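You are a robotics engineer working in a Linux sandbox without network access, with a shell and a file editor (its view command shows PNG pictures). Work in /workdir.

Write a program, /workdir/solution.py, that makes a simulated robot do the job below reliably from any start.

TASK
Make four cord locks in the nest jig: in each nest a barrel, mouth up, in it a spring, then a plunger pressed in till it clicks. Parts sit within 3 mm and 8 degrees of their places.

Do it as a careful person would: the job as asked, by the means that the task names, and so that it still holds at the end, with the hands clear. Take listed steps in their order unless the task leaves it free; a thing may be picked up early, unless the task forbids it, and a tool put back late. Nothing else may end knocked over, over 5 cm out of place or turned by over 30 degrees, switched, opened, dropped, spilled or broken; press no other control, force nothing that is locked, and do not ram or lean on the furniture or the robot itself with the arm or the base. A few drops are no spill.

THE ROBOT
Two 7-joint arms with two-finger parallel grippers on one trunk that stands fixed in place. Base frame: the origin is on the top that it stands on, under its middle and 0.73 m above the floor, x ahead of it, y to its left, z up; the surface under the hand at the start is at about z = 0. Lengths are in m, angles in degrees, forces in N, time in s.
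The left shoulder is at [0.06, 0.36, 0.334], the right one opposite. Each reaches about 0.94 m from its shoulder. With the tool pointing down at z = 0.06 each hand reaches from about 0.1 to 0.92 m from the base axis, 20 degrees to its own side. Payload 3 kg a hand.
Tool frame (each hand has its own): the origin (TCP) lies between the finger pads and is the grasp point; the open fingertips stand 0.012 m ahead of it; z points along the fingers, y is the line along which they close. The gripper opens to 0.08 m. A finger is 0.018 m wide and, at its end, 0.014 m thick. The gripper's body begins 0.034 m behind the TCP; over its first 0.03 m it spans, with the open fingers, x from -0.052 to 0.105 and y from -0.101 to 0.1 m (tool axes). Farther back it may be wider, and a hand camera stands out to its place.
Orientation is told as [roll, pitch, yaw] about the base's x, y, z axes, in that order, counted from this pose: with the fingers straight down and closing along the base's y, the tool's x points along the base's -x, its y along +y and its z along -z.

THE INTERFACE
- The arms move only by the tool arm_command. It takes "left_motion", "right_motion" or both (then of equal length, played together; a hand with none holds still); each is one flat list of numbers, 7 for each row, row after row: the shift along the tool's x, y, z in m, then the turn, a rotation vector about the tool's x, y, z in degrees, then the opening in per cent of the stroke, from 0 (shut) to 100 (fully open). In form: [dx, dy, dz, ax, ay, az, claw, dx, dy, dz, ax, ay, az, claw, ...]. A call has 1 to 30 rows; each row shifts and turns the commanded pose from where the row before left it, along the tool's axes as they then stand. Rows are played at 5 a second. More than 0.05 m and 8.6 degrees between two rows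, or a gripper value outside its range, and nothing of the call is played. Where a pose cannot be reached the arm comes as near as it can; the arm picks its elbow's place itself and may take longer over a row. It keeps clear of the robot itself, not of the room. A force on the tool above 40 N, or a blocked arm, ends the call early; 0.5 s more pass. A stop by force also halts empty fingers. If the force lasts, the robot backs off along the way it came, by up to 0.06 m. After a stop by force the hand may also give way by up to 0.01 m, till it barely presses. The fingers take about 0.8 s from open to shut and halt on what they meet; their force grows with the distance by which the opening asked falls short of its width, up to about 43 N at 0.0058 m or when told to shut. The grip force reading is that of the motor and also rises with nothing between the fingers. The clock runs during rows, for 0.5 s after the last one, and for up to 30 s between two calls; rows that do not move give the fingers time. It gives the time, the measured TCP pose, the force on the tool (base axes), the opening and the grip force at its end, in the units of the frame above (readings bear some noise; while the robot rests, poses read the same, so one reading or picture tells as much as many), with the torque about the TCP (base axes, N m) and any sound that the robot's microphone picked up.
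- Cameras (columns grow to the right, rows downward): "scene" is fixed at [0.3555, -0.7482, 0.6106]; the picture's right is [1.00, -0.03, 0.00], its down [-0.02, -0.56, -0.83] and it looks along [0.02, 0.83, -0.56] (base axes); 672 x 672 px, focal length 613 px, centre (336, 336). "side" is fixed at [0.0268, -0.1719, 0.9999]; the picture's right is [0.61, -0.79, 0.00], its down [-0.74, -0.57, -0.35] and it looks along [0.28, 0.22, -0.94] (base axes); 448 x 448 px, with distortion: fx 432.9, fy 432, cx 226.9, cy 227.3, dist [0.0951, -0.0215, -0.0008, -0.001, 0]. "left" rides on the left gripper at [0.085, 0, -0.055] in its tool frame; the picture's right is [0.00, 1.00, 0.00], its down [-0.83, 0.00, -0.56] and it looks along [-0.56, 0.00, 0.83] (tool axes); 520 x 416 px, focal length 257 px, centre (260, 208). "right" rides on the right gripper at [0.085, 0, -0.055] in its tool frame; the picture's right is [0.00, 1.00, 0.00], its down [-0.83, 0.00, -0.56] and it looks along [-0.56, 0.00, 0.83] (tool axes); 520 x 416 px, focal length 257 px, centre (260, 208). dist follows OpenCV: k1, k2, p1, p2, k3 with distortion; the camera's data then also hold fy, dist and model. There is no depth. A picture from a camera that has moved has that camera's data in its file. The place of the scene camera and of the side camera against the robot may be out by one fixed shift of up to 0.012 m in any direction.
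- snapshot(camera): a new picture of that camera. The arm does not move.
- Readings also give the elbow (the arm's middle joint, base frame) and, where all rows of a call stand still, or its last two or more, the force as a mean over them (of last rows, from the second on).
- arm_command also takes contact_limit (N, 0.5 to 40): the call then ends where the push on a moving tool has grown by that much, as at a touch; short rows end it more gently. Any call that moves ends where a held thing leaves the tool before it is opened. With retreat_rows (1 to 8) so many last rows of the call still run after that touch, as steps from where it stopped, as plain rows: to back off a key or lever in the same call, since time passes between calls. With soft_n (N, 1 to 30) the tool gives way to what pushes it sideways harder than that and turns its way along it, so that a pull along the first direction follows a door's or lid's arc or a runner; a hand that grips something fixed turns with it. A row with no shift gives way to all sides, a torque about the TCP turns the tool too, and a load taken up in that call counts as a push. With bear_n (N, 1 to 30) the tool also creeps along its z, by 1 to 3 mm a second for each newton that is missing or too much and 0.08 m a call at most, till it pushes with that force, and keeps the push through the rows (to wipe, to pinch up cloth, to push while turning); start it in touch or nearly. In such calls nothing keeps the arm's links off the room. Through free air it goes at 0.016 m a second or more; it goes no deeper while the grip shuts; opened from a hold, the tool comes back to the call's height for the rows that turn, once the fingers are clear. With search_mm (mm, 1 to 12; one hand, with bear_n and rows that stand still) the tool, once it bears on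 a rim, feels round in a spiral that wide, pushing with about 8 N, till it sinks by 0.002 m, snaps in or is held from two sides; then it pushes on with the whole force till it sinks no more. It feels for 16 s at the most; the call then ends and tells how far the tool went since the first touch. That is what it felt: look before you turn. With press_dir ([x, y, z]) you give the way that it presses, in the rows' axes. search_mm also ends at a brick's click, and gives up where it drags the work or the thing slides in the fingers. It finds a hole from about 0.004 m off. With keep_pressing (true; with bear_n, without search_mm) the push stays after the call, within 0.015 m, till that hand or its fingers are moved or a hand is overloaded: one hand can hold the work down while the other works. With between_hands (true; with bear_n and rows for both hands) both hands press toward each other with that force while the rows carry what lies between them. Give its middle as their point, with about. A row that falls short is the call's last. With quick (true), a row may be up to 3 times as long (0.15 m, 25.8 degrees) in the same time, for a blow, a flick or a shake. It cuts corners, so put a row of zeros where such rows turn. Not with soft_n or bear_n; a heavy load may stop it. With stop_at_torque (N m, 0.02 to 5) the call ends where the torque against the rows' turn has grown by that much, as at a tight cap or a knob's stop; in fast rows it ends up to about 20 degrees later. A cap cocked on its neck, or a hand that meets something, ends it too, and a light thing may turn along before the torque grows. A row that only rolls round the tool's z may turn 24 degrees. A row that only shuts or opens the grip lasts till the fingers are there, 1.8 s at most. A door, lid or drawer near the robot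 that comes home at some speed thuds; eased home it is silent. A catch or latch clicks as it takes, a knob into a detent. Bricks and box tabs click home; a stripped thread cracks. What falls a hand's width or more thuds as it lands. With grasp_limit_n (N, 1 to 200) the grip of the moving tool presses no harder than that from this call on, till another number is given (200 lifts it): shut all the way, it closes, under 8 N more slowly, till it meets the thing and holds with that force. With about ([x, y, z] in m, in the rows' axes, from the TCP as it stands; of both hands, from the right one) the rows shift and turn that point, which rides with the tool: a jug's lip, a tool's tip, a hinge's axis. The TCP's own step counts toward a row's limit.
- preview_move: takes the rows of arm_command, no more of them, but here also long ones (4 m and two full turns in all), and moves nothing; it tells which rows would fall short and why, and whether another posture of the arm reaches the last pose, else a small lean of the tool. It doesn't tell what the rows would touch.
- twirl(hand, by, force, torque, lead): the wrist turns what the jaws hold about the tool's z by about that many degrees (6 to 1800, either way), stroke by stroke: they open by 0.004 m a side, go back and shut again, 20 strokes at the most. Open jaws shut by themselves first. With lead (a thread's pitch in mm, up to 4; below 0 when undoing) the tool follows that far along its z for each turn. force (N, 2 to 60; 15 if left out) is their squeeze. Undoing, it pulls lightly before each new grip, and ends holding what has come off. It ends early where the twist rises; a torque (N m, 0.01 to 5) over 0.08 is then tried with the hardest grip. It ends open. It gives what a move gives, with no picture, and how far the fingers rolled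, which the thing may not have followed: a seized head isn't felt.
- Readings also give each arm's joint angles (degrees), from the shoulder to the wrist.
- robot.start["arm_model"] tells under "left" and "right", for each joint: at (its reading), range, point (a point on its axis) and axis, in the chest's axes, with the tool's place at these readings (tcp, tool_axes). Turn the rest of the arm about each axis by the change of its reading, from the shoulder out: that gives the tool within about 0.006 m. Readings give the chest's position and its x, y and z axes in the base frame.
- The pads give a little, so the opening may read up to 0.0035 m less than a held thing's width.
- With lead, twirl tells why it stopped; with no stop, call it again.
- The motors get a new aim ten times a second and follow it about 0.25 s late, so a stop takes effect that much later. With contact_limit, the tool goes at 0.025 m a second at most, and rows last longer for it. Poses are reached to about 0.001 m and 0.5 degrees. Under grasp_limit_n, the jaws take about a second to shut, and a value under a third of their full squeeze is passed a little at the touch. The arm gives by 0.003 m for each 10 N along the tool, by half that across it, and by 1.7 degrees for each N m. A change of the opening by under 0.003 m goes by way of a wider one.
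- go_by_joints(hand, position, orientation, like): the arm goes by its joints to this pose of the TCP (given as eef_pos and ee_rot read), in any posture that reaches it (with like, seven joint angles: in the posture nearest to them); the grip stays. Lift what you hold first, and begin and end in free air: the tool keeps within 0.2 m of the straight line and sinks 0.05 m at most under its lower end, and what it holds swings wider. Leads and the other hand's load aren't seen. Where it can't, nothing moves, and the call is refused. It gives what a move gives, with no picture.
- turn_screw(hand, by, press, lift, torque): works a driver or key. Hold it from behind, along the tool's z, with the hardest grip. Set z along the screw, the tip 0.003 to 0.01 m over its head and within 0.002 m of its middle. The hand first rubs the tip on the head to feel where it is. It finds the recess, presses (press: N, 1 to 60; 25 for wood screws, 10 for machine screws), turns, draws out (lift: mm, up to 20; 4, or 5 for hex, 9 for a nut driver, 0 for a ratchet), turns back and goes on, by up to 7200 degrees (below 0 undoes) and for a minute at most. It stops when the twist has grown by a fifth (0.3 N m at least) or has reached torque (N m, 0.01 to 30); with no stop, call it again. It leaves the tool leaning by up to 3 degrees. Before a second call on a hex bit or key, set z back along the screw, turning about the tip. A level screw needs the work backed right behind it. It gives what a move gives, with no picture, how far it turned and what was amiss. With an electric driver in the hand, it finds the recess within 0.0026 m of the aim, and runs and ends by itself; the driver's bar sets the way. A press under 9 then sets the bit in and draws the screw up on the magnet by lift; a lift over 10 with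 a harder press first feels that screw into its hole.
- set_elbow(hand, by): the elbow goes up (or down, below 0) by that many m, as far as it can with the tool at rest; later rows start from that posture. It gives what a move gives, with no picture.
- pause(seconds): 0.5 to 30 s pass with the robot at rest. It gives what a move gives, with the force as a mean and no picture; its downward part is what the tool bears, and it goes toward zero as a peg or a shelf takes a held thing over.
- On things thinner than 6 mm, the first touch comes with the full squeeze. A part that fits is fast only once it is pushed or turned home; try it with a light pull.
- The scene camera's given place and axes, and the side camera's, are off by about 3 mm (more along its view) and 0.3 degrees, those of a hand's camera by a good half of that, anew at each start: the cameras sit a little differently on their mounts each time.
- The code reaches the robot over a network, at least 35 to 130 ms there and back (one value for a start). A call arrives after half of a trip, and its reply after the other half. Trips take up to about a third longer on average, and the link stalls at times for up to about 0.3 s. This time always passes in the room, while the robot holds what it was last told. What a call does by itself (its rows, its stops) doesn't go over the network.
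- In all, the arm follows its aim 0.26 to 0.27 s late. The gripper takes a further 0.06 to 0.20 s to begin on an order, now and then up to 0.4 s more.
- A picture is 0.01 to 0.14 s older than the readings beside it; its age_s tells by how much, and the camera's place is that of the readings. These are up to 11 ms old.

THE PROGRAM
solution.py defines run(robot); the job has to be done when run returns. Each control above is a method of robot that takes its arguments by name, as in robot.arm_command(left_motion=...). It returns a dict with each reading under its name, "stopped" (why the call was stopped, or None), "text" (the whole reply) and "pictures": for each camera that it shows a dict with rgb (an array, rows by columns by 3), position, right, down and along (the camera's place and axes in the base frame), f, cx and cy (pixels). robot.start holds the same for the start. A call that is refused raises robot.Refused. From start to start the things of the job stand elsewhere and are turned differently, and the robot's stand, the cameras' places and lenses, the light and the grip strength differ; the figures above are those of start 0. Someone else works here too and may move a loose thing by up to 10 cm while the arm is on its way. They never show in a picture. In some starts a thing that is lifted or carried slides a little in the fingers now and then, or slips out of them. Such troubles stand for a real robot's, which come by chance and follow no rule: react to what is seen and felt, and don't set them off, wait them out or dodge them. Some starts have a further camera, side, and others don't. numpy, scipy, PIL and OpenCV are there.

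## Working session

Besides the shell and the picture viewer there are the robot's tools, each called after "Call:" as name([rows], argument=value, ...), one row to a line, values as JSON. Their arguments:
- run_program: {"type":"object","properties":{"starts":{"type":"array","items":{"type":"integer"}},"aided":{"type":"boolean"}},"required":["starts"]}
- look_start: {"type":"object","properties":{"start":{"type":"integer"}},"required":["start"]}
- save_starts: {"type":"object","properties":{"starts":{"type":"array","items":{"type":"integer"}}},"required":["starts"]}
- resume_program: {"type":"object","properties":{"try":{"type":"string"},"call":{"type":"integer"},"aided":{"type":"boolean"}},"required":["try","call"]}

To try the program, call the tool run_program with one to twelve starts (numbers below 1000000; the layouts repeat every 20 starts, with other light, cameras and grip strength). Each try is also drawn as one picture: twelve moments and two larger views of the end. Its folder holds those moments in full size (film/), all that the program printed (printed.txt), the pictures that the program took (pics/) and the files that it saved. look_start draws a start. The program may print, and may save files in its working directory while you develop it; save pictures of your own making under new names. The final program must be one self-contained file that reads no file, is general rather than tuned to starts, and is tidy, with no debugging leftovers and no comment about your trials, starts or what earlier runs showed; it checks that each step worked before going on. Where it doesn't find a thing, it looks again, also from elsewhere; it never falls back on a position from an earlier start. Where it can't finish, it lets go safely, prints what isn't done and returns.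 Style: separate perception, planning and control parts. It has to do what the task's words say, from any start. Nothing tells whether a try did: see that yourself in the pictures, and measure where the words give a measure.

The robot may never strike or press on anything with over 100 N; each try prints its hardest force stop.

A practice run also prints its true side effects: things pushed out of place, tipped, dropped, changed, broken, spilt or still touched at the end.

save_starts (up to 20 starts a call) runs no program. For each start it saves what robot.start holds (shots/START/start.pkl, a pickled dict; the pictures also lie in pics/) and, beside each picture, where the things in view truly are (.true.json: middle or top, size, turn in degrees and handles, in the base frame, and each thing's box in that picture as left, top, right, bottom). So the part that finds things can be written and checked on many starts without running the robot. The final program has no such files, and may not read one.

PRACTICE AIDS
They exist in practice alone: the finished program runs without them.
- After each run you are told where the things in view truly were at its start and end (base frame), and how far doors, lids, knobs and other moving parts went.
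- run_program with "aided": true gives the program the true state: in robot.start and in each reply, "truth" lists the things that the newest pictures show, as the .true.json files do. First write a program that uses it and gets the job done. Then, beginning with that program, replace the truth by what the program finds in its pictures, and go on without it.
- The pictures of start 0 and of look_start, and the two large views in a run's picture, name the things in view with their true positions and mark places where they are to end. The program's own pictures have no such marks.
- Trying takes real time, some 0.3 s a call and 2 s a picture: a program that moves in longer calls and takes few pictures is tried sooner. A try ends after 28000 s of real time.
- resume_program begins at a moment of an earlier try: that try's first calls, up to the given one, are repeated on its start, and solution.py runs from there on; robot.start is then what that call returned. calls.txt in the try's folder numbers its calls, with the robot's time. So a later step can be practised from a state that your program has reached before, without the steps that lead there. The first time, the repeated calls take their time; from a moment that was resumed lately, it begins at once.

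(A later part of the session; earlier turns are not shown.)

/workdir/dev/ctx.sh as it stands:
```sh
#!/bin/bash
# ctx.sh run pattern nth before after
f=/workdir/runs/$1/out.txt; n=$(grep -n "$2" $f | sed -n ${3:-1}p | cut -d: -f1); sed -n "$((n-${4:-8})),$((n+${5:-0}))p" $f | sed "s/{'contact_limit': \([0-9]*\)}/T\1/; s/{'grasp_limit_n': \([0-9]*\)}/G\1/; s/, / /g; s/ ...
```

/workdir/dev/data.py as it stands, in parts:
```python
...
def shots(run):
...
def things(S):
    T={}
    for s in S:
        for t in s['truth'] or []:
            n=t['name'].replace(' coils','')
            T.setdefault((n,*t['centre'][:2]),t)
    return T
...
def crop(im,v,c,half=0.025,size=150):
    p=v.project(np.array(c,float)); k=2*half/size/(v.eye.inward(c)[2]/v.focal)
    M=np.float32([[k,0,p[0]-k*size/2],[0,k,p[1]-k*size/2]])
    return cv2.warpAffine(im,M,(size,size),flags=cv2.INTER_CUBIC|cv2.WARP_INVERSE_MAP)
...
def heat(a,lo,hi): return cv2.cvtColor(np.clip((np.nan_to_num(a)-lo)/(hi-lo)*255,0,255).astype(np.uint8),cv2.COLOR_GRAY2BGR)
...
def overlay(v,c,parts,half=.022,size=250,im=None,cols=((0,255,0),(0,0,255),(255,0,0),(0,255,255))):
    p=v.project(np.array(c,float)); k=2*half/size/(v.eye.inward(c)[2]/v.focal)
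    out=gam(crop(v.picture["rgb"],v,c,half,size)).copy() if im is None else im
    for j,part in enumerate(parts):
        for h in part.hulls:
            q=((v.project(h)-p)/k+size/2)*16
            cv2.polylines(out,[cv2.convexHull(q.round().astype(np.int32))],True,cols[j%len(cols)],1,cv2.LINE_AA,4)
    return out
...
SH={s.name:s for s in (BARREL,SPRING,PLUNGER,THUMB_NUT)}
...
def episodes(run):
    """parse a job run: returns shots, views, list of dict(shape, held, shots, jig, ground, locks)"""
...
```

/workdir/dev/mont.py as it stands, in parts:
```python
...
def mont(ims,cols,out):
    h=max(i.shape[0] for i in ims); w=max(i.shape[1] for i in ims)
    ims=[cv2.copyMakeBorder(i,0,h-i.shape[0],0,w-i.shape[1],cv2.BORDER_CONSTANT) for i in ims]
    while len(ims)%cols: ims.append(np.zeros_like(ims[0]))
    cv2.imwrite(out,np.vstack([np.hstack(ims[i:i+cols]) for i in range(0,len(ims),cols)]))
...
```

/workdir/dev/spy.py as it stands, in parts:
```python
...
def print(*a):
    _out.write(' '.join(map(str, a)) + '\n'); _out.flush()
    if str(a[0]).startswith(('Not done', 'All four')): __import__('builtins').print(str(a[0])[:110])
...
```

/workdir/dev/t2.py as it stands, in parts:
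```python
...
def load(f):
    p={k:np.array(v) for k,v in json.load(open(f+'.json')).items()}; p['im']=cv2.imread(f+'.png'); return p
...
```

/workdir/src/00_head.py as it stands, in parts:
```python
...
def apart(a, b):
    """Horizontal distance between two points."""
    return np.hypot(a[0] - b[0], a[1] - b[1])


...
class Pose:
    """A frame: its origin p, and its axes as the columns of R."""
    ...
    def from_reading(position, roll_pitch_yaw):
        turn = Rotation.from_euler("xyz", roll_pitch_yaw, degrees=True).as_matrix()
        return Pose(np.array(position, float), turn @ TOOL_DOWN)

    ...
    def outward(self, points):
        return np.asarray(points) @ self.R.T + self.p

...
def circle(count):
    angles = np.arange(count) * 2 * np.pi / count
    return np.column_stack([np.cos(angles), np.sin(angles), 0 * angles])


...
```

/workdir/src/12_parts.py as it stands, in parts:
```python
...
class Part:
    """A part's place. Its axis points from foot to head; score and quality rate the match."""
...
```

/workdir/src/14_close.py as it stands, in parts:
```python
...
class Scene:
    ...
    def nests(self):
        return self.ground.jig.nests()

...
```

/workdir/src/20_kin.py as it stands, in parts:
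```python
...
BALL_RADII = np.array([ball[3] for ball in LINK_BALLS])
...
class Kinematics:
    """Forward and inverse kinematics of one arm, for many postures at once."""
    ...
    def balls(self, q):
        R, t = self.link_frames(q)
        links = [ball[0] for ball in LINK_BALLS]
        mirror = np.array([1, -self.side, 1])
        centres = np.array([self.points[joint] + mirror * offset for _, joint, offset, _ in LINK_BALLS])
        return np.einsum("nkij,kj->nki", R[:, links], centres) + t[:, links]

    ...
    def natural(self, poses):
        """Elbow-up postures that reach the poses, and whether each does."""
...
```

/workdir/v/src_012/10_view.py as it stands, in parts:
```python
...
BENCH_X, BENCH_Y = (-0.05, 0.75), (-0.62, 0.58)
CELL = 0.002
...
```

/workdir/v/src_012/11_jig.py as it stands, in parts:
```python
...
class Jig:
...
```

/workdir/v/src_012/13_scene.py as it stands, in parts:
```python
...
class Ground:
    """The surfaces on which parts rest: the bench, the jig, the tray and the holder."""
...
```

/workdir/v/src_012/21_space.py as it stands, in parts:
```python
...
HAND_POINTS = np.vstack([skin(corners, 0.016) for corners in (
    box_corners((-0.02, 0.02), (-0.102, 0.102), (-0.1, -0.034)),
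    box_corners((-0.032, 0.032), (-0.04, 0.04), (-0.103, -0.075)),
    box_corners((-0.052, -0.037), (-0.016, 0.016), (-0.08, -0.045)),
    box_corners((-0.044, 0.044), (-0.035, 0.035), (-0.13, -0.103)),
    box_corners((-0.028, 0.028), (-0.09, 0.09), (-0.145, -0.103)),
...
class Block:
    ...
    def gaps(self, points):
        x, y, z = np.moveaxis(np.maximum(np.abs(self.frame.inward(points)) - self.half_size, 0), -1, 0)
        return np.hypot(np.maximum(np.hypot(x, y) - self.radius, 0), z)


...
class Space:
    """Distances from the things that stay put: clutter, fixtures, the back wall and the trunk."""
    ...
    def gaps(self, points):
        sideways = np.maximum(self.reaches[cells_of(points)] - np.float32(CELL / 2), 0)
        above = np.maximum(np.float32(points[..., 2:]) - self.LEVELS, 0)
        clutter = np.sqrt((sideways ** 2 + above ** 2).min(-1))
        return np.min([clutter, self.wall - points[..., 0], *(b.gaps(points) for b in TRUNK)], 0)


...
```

View /workdir/v/a.png

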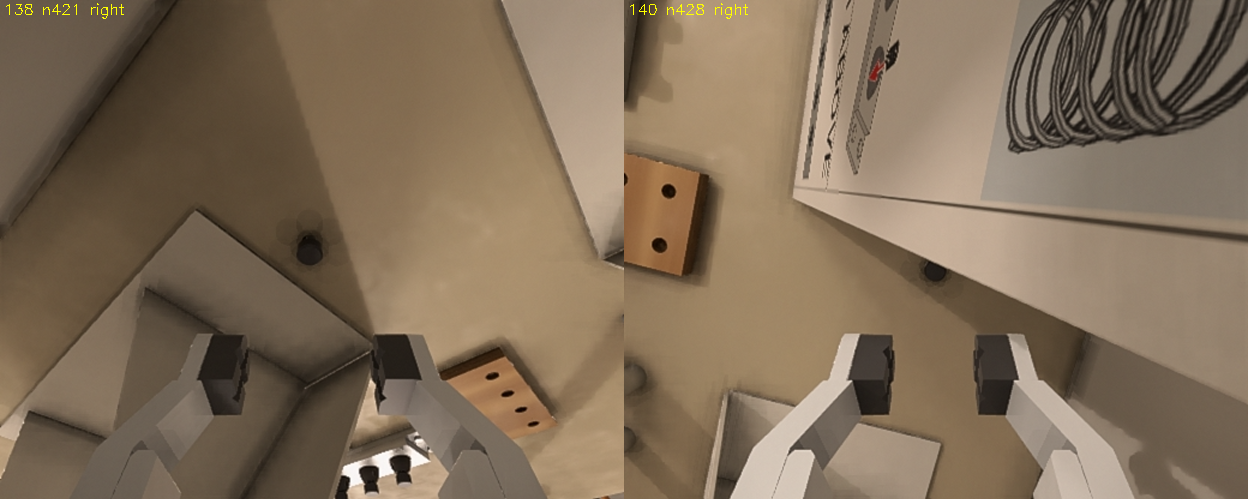

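```bash
cd /workdir/dev && cat >> data.py <<'E'
def world2(run,k):
    d=pickle.load(open(f'/workdir/runs/{run}/world{k}.pkl','rb')); G=Ground(Jig(*d['jig']),d['flats'])
    F=[Part(SH[n],c,a,1,1) for n,c,a in d['F']]
    st=pickle.load(open(f'/workdir/runs/{run}/start.pkl','rb'))
    chest=Pose(np.array(st['chest position']),np.array(st['chest axes']).T)
    K={h:Kinematics(st['arm_model'][h],chest) for h in ('left','right')}
    return G,F,d['H'],K
def hmap(H,F=(),pts=None,sc=1.5):
    im=cv2.applyColorMap(np.uint8(np.clip(H/.28,0,1)*255),cv2.COLORMAP_TURBO); im[H==0]=255
    im=cv2.resize(im,None,fx=sc,fy=sc,interpolation=cv2.INTER_NEAREST)
    px=lambda p:(int((p[1]-BENCH_Y[0])/CELL*sc),int((p[0]-BENCH_X[0])/CELL*sc))
    for f in F: cv2.circle(im,px(f.centre),int(f.shape.radius/CELL*sc),(0,0,0),1)
    if pts is not None:
        for p in pts: cv2.circle(im,px(p),1,(255,0,255),-1)
    return im
E
cat > t35.py <<'E'
from data import *
G,F,H,K=world2('013_start102',2); P=Pose.from_reading([.6066,-.1336,.0735],[0,28,-75])
for tr in (0,.004,.008):
    g=Space(G,H,tr).gaps(P.outward(HAND_POINTS)); print(tr,g.min(),P.outward(HAND_POINTS)[g.argmin()],HAND_POINTS[g.argmin()],Space(G,H,tr).wall)
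B=K['right'].balls(K['right'].natural([P])[0])[0]; print((Space(G,H).gaps(B)-BALL_RADII).round(3)); print(P.outward(HAND_POINTS)[:,0].max(),(B[:,0]+BALL_RADII).max())
S=shots('013_start102'); print([t for t in things(S).values() if 'leaflet' in t['name']])
a=hmap(H,F,P.outward(HAND_POINTS),1.15)
ims=[a]
for r,k in (('013_start109',3),('013_start117',3),('013_start104',1)):
    G,F,H,K=world2(r,k); ims.append(hmap(H,F,None,1.15))
mont(ims,2,'/workdir/v/a.png')
E
python t35.py
```

```text
0 0.0010000000474974513 [ 0.5785 -0.0752  0.1846] [ 0.1084 -0.012  -0.0682] 0.732
0.004 0.004999999888241291 [ 0.5785 -0.0752  0.1846] [ 0.1084 -0.012  -0.0682] 0.732
0.008 0.009787599556148052 [ 0.5785 -0.0752  0.1846] [ 0.1084 -0.012  -0.0682] 0.732
[-0.06  -0.06  -0.051 -0.001 -0.001 -0.001  0.046  0.096  0.144  0.194  0.227  0.269  0.271  0.273  0.283  0.236  0.174  0.15   0.132  0.091  0.049  0.011  0.025  0.025  0.013  0.001  0.017  0.029
  0.04 ]
0.7218457254969746 0.6913297198109439
[{'name': 'palm press leaflet', 'centre': [0.554, -0.49, 0.133], 'size': [0.42, 0.193, 0.265], 'yaw': -90.0, 'tilt': 0, 'foot_top_z': [0.0, 0.265]}, {'name': 'set of cord locks leaflet', 'centre': [0.547, 0.102, 0.133], 'size': [0.42, 0.193, 0.265], 'yaw': -89.0, 'tilt': 0, 'foot_top_z': [0.0, 0.265]}, {'name': 'set of cord locks leaflet', 'centre': [0.546, 0.102, 0.133], 'size': [0.42, 0.193, 0.265], 'yaw': -89.0, 'tilt': 0, 'foot_top_z': [0.0, 0.265]}, {'name': 'set of cord locks leaflet', 'centre': [0.559, 0.113, 0.133], 'size': [0.42, 0.193, 0.265], 'yaw': -86.0, 'tilt': 0, 'foot_top_z': [0.0, 0.265]}, {'name': 'set of cord locks leaflet', 'centre': [0.581, 0.111, 0.133], 'size': [0.42, 0.193, 0.265], 'yaw': -80.0, 'tilt': 0, 'foot_top_z': [0.0, 0.265]}]
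```

View /workdir/v/a.png

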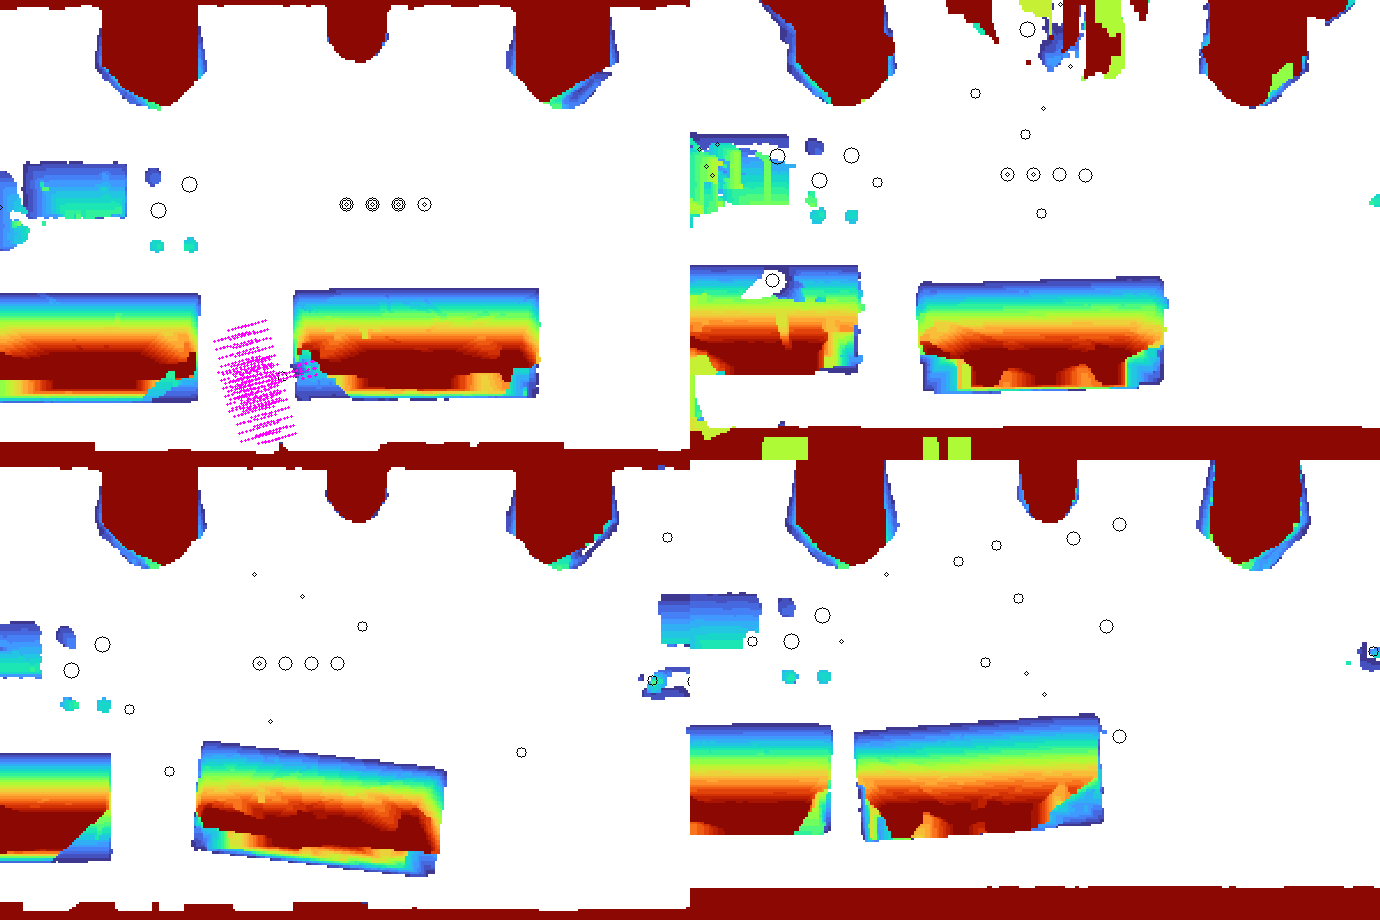

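```bash
cd /workdir && python - <<'E'
import sys; sys.path.insert(0,'dev')
from data import *
S=shots('013_start102'); last=None
for k,s in enumerate(S):
    for t in s['truth'] or []:
        if 'cord locks leaflet' in t['name'] and t['centre']!=last: last=t['centre']; print(k,s['n'],last)
E
grep -v "^   \|^found\|^JIG\|^HELD\|^RELEASE" runs/013_start109/out.txt | sed "s/, / /g" | cut -c1-110 | sed -n 43,75p; grep "found spring" runs/013_start109/out.txt | sed "s/, / /g" | cut -c1-90 | head -12; echo; dev/ctx.sh 013_start117 "no clear way" 1 6 3
```

```text
2 13 [0.547, 0.102, 0.133]
107 335 [0.546, 0.102, 0.133]
136 412 [0.559, 0.113, 0.133]
143 439 [0.581, 0.111, 0.133]
Setback: the nest does not look as it was left.
misfit 0.115
LOCKS [2 2 1 1]
identify 2 spring [0.0663 0.0401 0.007] [0.0 0.0 1.0] tilt 0 q 0.41
plan ('right' 'lean' 38 -0.003 'put' [0.0 38.0 15.0] [0.254 0.023 0.011] 2 6.1)
relocate 1 [-0.7 -0.3  0. ] 0.05
Setback: the spring is no longer where it was.
misfit 0.104
LOCKS [2 2 1 1]
Setback: the spring cannot be looked at from near.
Setback: the spring cannot be looked at from near.
Setback: the spring cannot be looked at from near.
Setback: the spring cannot be looked at from near.
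identify 2 spring [0.1389 -0.005 0.007] [0.0 0.0 1.0] tilt 0 q 0.40
plan ('left' 'lean' -24 0.0 'put' [0.0 -24.0 135.0] [0.254 0.023 0.011] 2 3.8)
relocate 1 [-0.3 -0.2  0. ] 0.61
relocate 1 [-0.6  0.4  0. ] 0.69
relocate 3 [-0.2 -0.1  0. ] 0.49
sag spring 0.0
LOCKS [2 2 2 1]
Setback: the spring cannot be looked at from near.
Setback: the spring cannot be looked at from near.
Setback: the spring cannot be looked at from near.
Setback: the spring cannot be looked at from near.
Setback: the spring cannot be looked at from near.
Setback: the spring cannot be looked at from near.
identify 1 spring [0.0637 0.0405 0.0059] [0.988 0.077 0.131] tilt 82 q 0.49
identify 1 spring [0.0637 0.0405 0.0059] [0.988 0.077 0.131] tilt 82 q 0.49
plan None
Setback: no way was found to take the spring.
misfit 0.103
LOCKS [2 2 2 1]
identify 2 spring [0.066 0.0402 0.007] [0.0 0.0 1.0] tilt 0 q 0.41
found spring [0.372 -0.1015 0.007] [0.0 0.0 1.0] tilt 0 q 0.68
found spring [0.1387 -0.0048 0.007] [0.0 0.0 1.0] tilt 0 q 0.57
found spring [0.0659 0.0406 0.007] [0.0 0.0 1.0] tilt 0 q 0.56
found spring [0.193 0.0324 0.007] [0.0 0.0 1.0] tilt 0 q 0.63
found spring [0.0662 0.0407 0.007] [0.0 0.0 1.0] tilt 0 q 0.53
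found spring [0.1396 -0.0048 0.007] [0.0 0.0 1.0] tilt 0 q 0.51
found spring [0.2559 -0.5801 0.005] [-0.707 0.707 0.0] tilt 90 q 0.49
found spring [0.2401 -0.5919 0.007] [0.0 0.0 1.0] tilt 0 q 0.25
found spring [-0.0423 0.0246 0.007] [0.0 0.0 1.0] tilt 0 q 0.98
found spring [0.2019 -0.5719 0.005] [-0.707 0.707 0.0] tilt 90 q 0.27
found spring [0.2095 -0.6039 0.007] [0.0 0.0 1.0] tilt 0 q 0.48
found spring [0.1393 -0.0049 0.007] [0.0 0.0 1.0] tilt 0 q 0.54

 . 505 t776 l 4 x [ -1.1 0.5 -45.3] -> [304.4 -168.9 90.5] [-0.1 0.2 120.0] F [0.7 0.1 -0.7] w 24.6 
 . 506 shot 173 left
 count 3 [ 0.305 -0.168] 
LOCKS [3 2 2 2]
 . 507 t779 l J [-1 0 2 0 -2 0 1] -> [468.4 -324.8 91.7] [0.1 19.9 -180.0] F [0.0 -0.7 -0.4] w 24.6 
 . 508 shot 174 left
Setback: there is no clear way.
Setback: there is no clear way.
Setback: there is no clear way.
Setback: there is no clear way.
```

```bash
cd /workdir && dev/ctx.sh 013_start109 "does not look" 1 3 6; echo; dev/ctx.sh 013_start117 "does not sit" 1 12 0 | grep -v " J "; dev/ctx.sh 013_start117 "does not look" 1 3 0; grep -h -B1 REFUSED runs/013_*/out.txt | sed "s/, / /g" | cut -c1-250; echo; dev/ctx.sh 013_start118 "slipped out" 1 22 3 200; echo; dev/ctx.sh 013_start118 "passed its limit" 1 4 2 420
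```

```text
 . 210 t306 r J [-1 0 1 0 0 0 0] -> [254.7 -22.3 92.1] [0.1 -0.1 135.2] F [0.2 -0.1 -0.1] w 9.3 
 . 211 shot 71 right
 count 2 [ 0.254 -0.022] load
Setback: the nest does not look as it was left.
 . 212 t311 r 30 x [ 0. 0. 92.] T3 -> [254.0 -21.2 43.2] [0.1 -0.1 135.2] F [0.1 -0.4 0.4] w 9.3 ["stopped in row 18 (right hand): the force on the tool changed by as muc
RELEASE
 . 213 t312 r 1 x [0. 0. 0.] -> [253.9 -21.2 43.2] [0.1 -0.1 135.2] F [-0.7 0.2 0.4] w 17.6 
 . 214 t314 r 5 x [ 0. 0. -48.8] -> [254.9 -22.9 92.9] [0.1 -0.1 135.2] F [0.1 0.3 -0.4] w 17.6 
 . 215 t316 r J [ 0 0 -1 0 0 0 0] -> [421.1 -176.3 219.3] [0.3 0.1 67.4] F [0.0 -0.9 0.5] w 17.6 
 . 216 t319 r J [ 1 0 -1 0 0 0 0] -> [420.3 -519.7 360.7] [0.1 0.1 0.3] F [0.4 -0.5 -0.1] w 17.6 

 . 138 t215 l 5 x [ -0.5 0.5 -59.5] -> [305.5 -123.2 92.2] [-0.1 0.0 105.2] F [-0.2 0.1 -0.1] w 32.6 
 . 139 shot 47 left
 count 2 [ 0.305 -0.124] 
 . 141 shot 48 left
 . 143 shot 49 left
 . 145 shot 50 left
 count 2 [ 0.305 -0.124] 
 count 2 [ 0.305 -0.124] 
 count 1 [ 0.305 -0.124] 
Setback: the barrel does not sit in its place.
 . 343 t533 r J [-9 0 8 0 0 0 0] -> [305.5 -121.7 91.5] [0.3 15.4 60.0] F [0.0 0.1 -0.8] w 9.4 
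 . 344 shot 117 right
 count 2 [ 0.305 -0.123] load
Setback: the nest does not look as it was left.
   . 274 t429 r 7 x [-18.5  -0.1 -69.9]  -> [403.3 -147.9 92.6] [0.2 -14.8 -15.2] F [0.4 -0.4 0.0] w 9.1 
   . go_by_joints REFUSED it found no way there; nothing moved {'position': [0.306 -0.167 0.092] 'orientation': [0.0 -15.0 -135.0] 'like': [37.906 -0.802 0.576 161.836 -2.999 33.91 -183.796]}
Setback: a move was refused (it found no way there; nothing moved).
   . go_by_joints REFUSED it found no way there; nothing moved {'position': [0.188 -0.094 0.092] 'orientation': [0.0 -15.0 105.0] 'like': [58.353 -3.911 18.021 169.954 86.598 8.317 -114.105]}
   . go_by_joints REFUSED it found no way there; nothing moved {'position': [0.189 -0.09 0.092] 'orientation': [0.0 -15.0 -135.0] 'like': [67.766 -2.778 -4.67 164.615 8.158 32.701 -169.285]}
   . go_by_joints REFUSED it found no way there; nothing moved {'position': [0.187 -0.09 0.092] 'orientation': [0.0 -15.0 -75.0] 'like': [46.785 -3.688 20.525 165.964 -15.673 30.359 -203.418]}
--
   . 277 t433 l J [0 0 0 0 0 0 0]  -> [244.2 -190.7 100.4] [0.0 15.0 75.2] F [0.1 0.1 -0.9] w 18.5 
   . go_by_joints REFUSED it found no way there; nothing moved {'position': [0.207 -0.294 0.092] 'orientation': [0.0 15.0 75.0] 'like': [40.831 43.973 36.334 107.646 -35.426 26.407 -188.012]}

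 count 2 [0.305 0.017] 
LOCKS [2 2 2 2]
 . 307 t482 l J [0 0 0 0 0 0 0] -> [382.9 -69.0 92.2] [0.0 -0.1 -39.8] F [-0.2 0.4 -0.1] w 17.2 
 . 308 shot 98 left
 . 309 t484 l J [0 0 0 0 0 0 0] -> [382.9 -70.5 92.1] [-0.1 -0.1 20.2] F [0.9 0.4 -0.3] w 17.2 
 . 310 shot 99 left
identify 2 plunger [0.384 -0.0692 0.0095] [0.0 0.0 1.0] tilt 0 q 1.70
plan ('left' 'lean' 0 0.0 'put' [0.0 0.0 -45.0] [0.305 -0.118 0.024] 0 1.5)
 . 311 t488 l 1 x [0. 0. 0.] -> [382.9 -70.5 92.1] [-0.1 -0.1 20.1] F [0.0 0.2 -0.4] w 26.3 
 . 312 t490 l J [-3 0 2 0 -2 0 1] -> [384.8 -69.1 91.7] [-0.2 -0.1 -15.0] F [0.4 -0.1 -0.1] w 26.3 
 . 313 shot 100 left
relocate 1 [-0.4 -0.4 0. ] 1.72
 . 314 t492 l 4 x [ 0. 0. 39.5] T5 -> [385.2 -69.0 52.7] [-0.2 -0.1 -14.9] F [-0.3 -0.1 0.6] w 26.3 
 . 315 shot 101 left
relocate 1 [-0.5 -0.5 0. ] 1.66
relocate 3 [ 0. -0.2 0. ] 1.69
 . 316 t494 l 3 x [-0.1 -0.2 29. ] T5 -> [384.9 -69.3 23.6] [-0.2 -0.1 -14.9] F [0.1 0.3 -0.2] w 26.3 
 . 317 t495 l 1 x [ 0.3 -0.2 0.8] -> [384.5 -69.2 23.1] [-0.2 -0.1 -14.9] F [0.0 0.6 -0.3] w 26.3 
 . 318 t496 l 1 x [0. 0. 0.] G30 -> [383.8 -70.0 22.8] [-0.2 -0.1 -14.9] F [-0.1 0.3 -0.4] w 16.1 
HELD plunger [-0.0005 0.0 0.01332] [-0.0017 -0.0035 -1.0]
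 . 319 t498 l 6 x [ -0.2 0.4 -69.3] -> [384.2 -69.1 92.2] [0.1 0.2 -14.8] F [-0.1 0.3 -0.2] w 16.1 
 . 320 t499 l J [-1 0 1 0 -1 0 1] -> [305.3 -117.8 92.1] [0.3 -0.1 -44.9] F [0.0 -0.1 -0.1] w 0.0 
Setback: the plunger slipped out of the fingers.
 . 321 t500 l J [ 86 50 1 -13 -1 -37 42] -> [305.2 -117.9 92.0] [-0.1 -0.1 -45.0] F [0.1 0.0 0.0] w 0.0 ['stopped (left hand): the held thing left the tool; the commanded pose is now the measured one'
Setback: a move ended early (stopped (left hand): the held thing left the tool; the commanded pose is now the measured one).
 . 322 t504 l J [ 1 0 -1 0 0 0 0] -> [420.0 520.1 359.8] [0.0 -0.1 0.0] F [-0.5 0.6 -0.3] w 0.0 

found spring [0.2501 -0.6279 0.007] [0.0 0.0 1.0] tilt 0 q 0.52
LOCKS [2 2 2 2]
 . 531 t857 l J [-1 0 1 0 0 0 0] -> [420.2 520.1 360.1] [-0.1 0.0 0.2] F [-0.2 -0.4 0.8] w 40.2 
 . 532 t859 r J [0 0 0 0 0 0 0] -> [392.5 -378.7 360.2] [-0.1 -0.2 0.0] F [0.4 0.1 0.8] w 40.2 
 . 533 t862 r J [ 5 -3 -3 -1 -9 5 -3] -> [306.5 -566.0 114.0] [2.7 25.3 -163.6] F [3.3 1.0 -0.2] w 40.2 ['stops so far: 1 the hardest at 40 N' 'stopped (right hand): the force on the tool passed its limit at 40 N (the readings are from after the stop); the commanded pose is now the measured on']
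Setback: a move ended early (stopped (right hand): the force on the tool passed its limit at 40 N (the readings are from after the stop); the commanded pose is now the measured one).
 . 534 t864 r J [0 0 0 0 0 0 0] -> [294.2 -593.7 219.8] [3.7 22.1 -140.9] F [0.3 0.1 0.4] w 40.2 ['stops so far: 1 the hardest at 40 N']
```

```bash
cd /workdir && awk '/slipped out/{f=1} f' runs/013_start118/out.txt | grep -v "^   \|^found [st]\|^JIG\|^HELD\|^RELEASE\|^misfit\|^relocate" | sed "s/, / /g" | cut -c1-110 | head -70; cd dev; cat > t36.py <<'E'
from data import *
ims=[]
for run,ks,n in (('013_start109',[71],(.254,-.022)),('013_start117',[47,48,49,50,117],(.305,-.124))):
    S,V,eps=episodes(run)
    for k in ks:
        N=min(S[k]['G'].jig.nests(),key=lambda m:apart(m,n)); ims.append(overlay(V[k],np.r_[N[:2],.027],[],half=.018,size=200))
S,V,eps=episodes('013_start109')
L=open('/workdir/runs/013_start109/out.txt').read().split('\n'); i=[i for i,l in enumerate(L) if 'no longer' in l][0]; k=int(L[i-2].split()[3]); print(k)
for j in (k-2,k-1,k): ims.append(overlay(V[j],[.066,.04,.007],[],half=.04,size=200)); ims.append(crop(heat(V[j].wire*V[j].unobstructed,-1,1),V[j],[.066,.04,.007],.04,200))
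mont(ims,6,'/workdir/v/a.png')
S=shots('013_start118'); seen=set()
for k,s in enumerate(S):
    for t in s['truth'] or []:
        key=tuple(np.round(t['centre'],2))
        if 'big plunger' in t['name'] and key not in seen and t['centre'][2]<.04: seen.add(key); print(k,s['n'],t['centre'],t.get('tilt'))
E
python t36.py
```

```text
Setback: the plunger slipped out of the fingers.
Setback: a move ended early (stopped (left hand): the held thing left the tool; the commanded pose is now the 
LOCKS [2 2 2 2]
Setback: a plunger is missing.
found plunger [0.2839 -0.598 0.0095] [0.0 0.0 1.0] tilt 0 q 0.60
found plunger [0.2821 -0.5731 0.0088] [-0.707 0.707 0.0] tilt 90 q 1.89
found plunger [0.2257 -0.0889 0.0088] [-0.0 -1.0 0.0] tilt 90 q 1.23
found plunger [0.4161 -0.1744 0.0095] [0.0 0.0 1.0] tilt 0 q 1.26
found plunger [0.333 0.5661 0.0095] [0.0 0.0 1.0] tilt 0 q 0.62
found plunger [0.2044 -0.3478 0.0095] [0.0 0.0 1.0] tilt 0 q 1.28
found plunger [0.3285 -0.1072 0.0265] [0.0 0.0 1.0] tilt 0 q 1.47
found plunger [0.0866 0.5849 0.0088] [-0.707 0.707 0.0] tilt 90 q 1.11
found plunger [0.315 -0.5129 0.0088] [0.0 1.0 0.0] tilt 90 q 0.50
found plunger [0.2444 -0.514 0.0088] [0.0 1.0 0.0] tilt 90 q 0.56
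LOCKS [2 2 2 2]
Setback: a move ended early (stopped (right hand): the force on the tool passed its limit at 40 N (the reading
identify 2 plunger [0.261 -0.5644 0.0088] [0.0 1.0 0.0] tilt 90 q 0.00
identify 2 plunger [0.261 -0.5644 0.0088] [0.0 1.0 0.0] tilt 90 q 0.00
Setback: the plunger is not where it was seen.
found plunger [0.3337 0.5659 0.0095] [0.0 0.0 1.0] tilt 0 q 0.64
found plunger [0.4163 -0.174 0.0095] [0.0 0.0 1.0] tilt 0 q 1.29
found plunger [0.2049 -0.3478 0.0095] [0.0 0.0 1.0] tilt 0 q 1.37
found plunger [0.2255 -0.0886 0.0088] [-0.0 -1.0 0.0] tilt 90 q 1.19
found plunger [0.3275 -0.1066 0.0265] [0.0 0.0 1.0] tilt 0 q 1.34
found plunger [0.0874 0.5849 0.0088] [-0.707 0.707 0.0] tilt 90 q 0.90
LOCKS [2 2 2 2]
identify 2 plunger [0.2059 -0.347 0.0095] [0.0 0.0 1.0] tilt 0 q 1.14
plan ('right' 'lean' 49 -0.0055 'put' [0.0 49.0 45.0] [0.305 -0.118 0.024] 0 6.0)
sag plunger 2.0
LOCKS [3 2 2 2]
identify 2 plunger [0.327 -0.1076 0.0265] [0.0 0.0 1.0] tilt 0 q 1.47
plan ('right' 'lean' 15 0.0 'put' [0.0 15.0 45.0] [0.305 -0.073 0.024] 1 2.5)
sag plunger 2.2
Setback: the plunger has slid in the fingers.
sag plunger -0.7
identify 2 plunger [0.4798 0.2562 0.0095] [0.0 0.0 1.0] tilt 0 q 1.68
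plan ('left' 'lean' 0 0.0 'put' [0.0 0.0 105.0] [0.305 -0.073 0.024] 1 1.2)
Setback: the plunger slipped out of the fingers.
found plunger [0.2257 -0.0889 0.0088] [-0.0 -1.0 0.0] tilt 90 q 1.26
found plunger [0.3325 0.5664 0.0095] [0.0 0.0 1.0] tilt 0 q 0.71
found plunger [0.4153 -0.1729 0.0095] [0.0 0.0 1.0] tilt 0 q 1.31
found plunger [0.4359 0.1799 0.0095] [-0.0 -0.0 -1.0] tilt 180 q 1.37
found plunger [0.0881 0.5849 0.0095] [0.0 0.0 1.0] tilt 0 q 0.97
LOCKS [3 2 2 2]
identify 2 plunger [0.4365 0.1799 0.0095] [0.0 0.0 1.0] tilt 0 q 1.78
plan ('left' 'lean' 0 0.0 'put' [0.0 0.0 -60.0] [0.305 -0.073 0.024] 1 1.3)
sag plunger 0.5
LOCKS [3 3 2 2]
identify 2 plunger [0.4162 -0.1753 0.0095] [0.0 0.0 1.0] tilt 0 q 1.64
plan ('right' 'lean' 0 0.0 'put' [0.0 0.0 60.0] [0.305 -0.028 0.024] 2 2.1)
sag plunger -1.5
LOCKS [3 3 3 2]
identify 2 plunger [0.2238 -0.0878 0.0091] [-0.228 -0.973 -0.031] tilt 92 q 1.61
identify 4 plunger [0.2232 -0.089 0.0086] [-0.237 -0.969 0.061] tilt 86 q 1.48
plan ('left' 'lean' -24 0.0 'put' [0.0 53.0 30.0] [0.282 0.304 0.0] None 4.5)
sag plunger 7.0
identify 2 plunger [0.2834 0.3042 0.0095] [0.0 0.0 1.0] tilt 0 q 1.66
plan ('left' 'lean' -24 0.003 'put' [0.0 -24.0 -150.0] [0.305 0.017 0.024] 3 3.6)
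sag plunger 0.5
LOCKS [3 3 3 3]
All four cord locks are made.
real 1184 cpu 206
100
0 9 [0.223, -0.089, 0.009] 90
0 9 [0.417, -0.175, 0.01] 0
0 9 [0.384, -0.069, 0.01] 0
0 9 [0.204, -0.347, 0.01] 0
102 325 [0.328, -0.107, 0.027] 0
236 670 [0.305, -0.117, 0.033] 0
244 693 [0.48, 0.256, 0.015] 0
245 701 [0.48, 0.256, 0.01] 0
249 719 [0.436, 0.18, 0.01] 0
281 799 [0.305, -0.073, 0.033] 0
288 823 [0.305, -0.027, 0.033] 0
296 846 [0.282, 0.304, 0.016] 12
297 851 [0.283, 0.305, 0.01] 0
303 871 [0.305, 0.017, 0.033] 0
```

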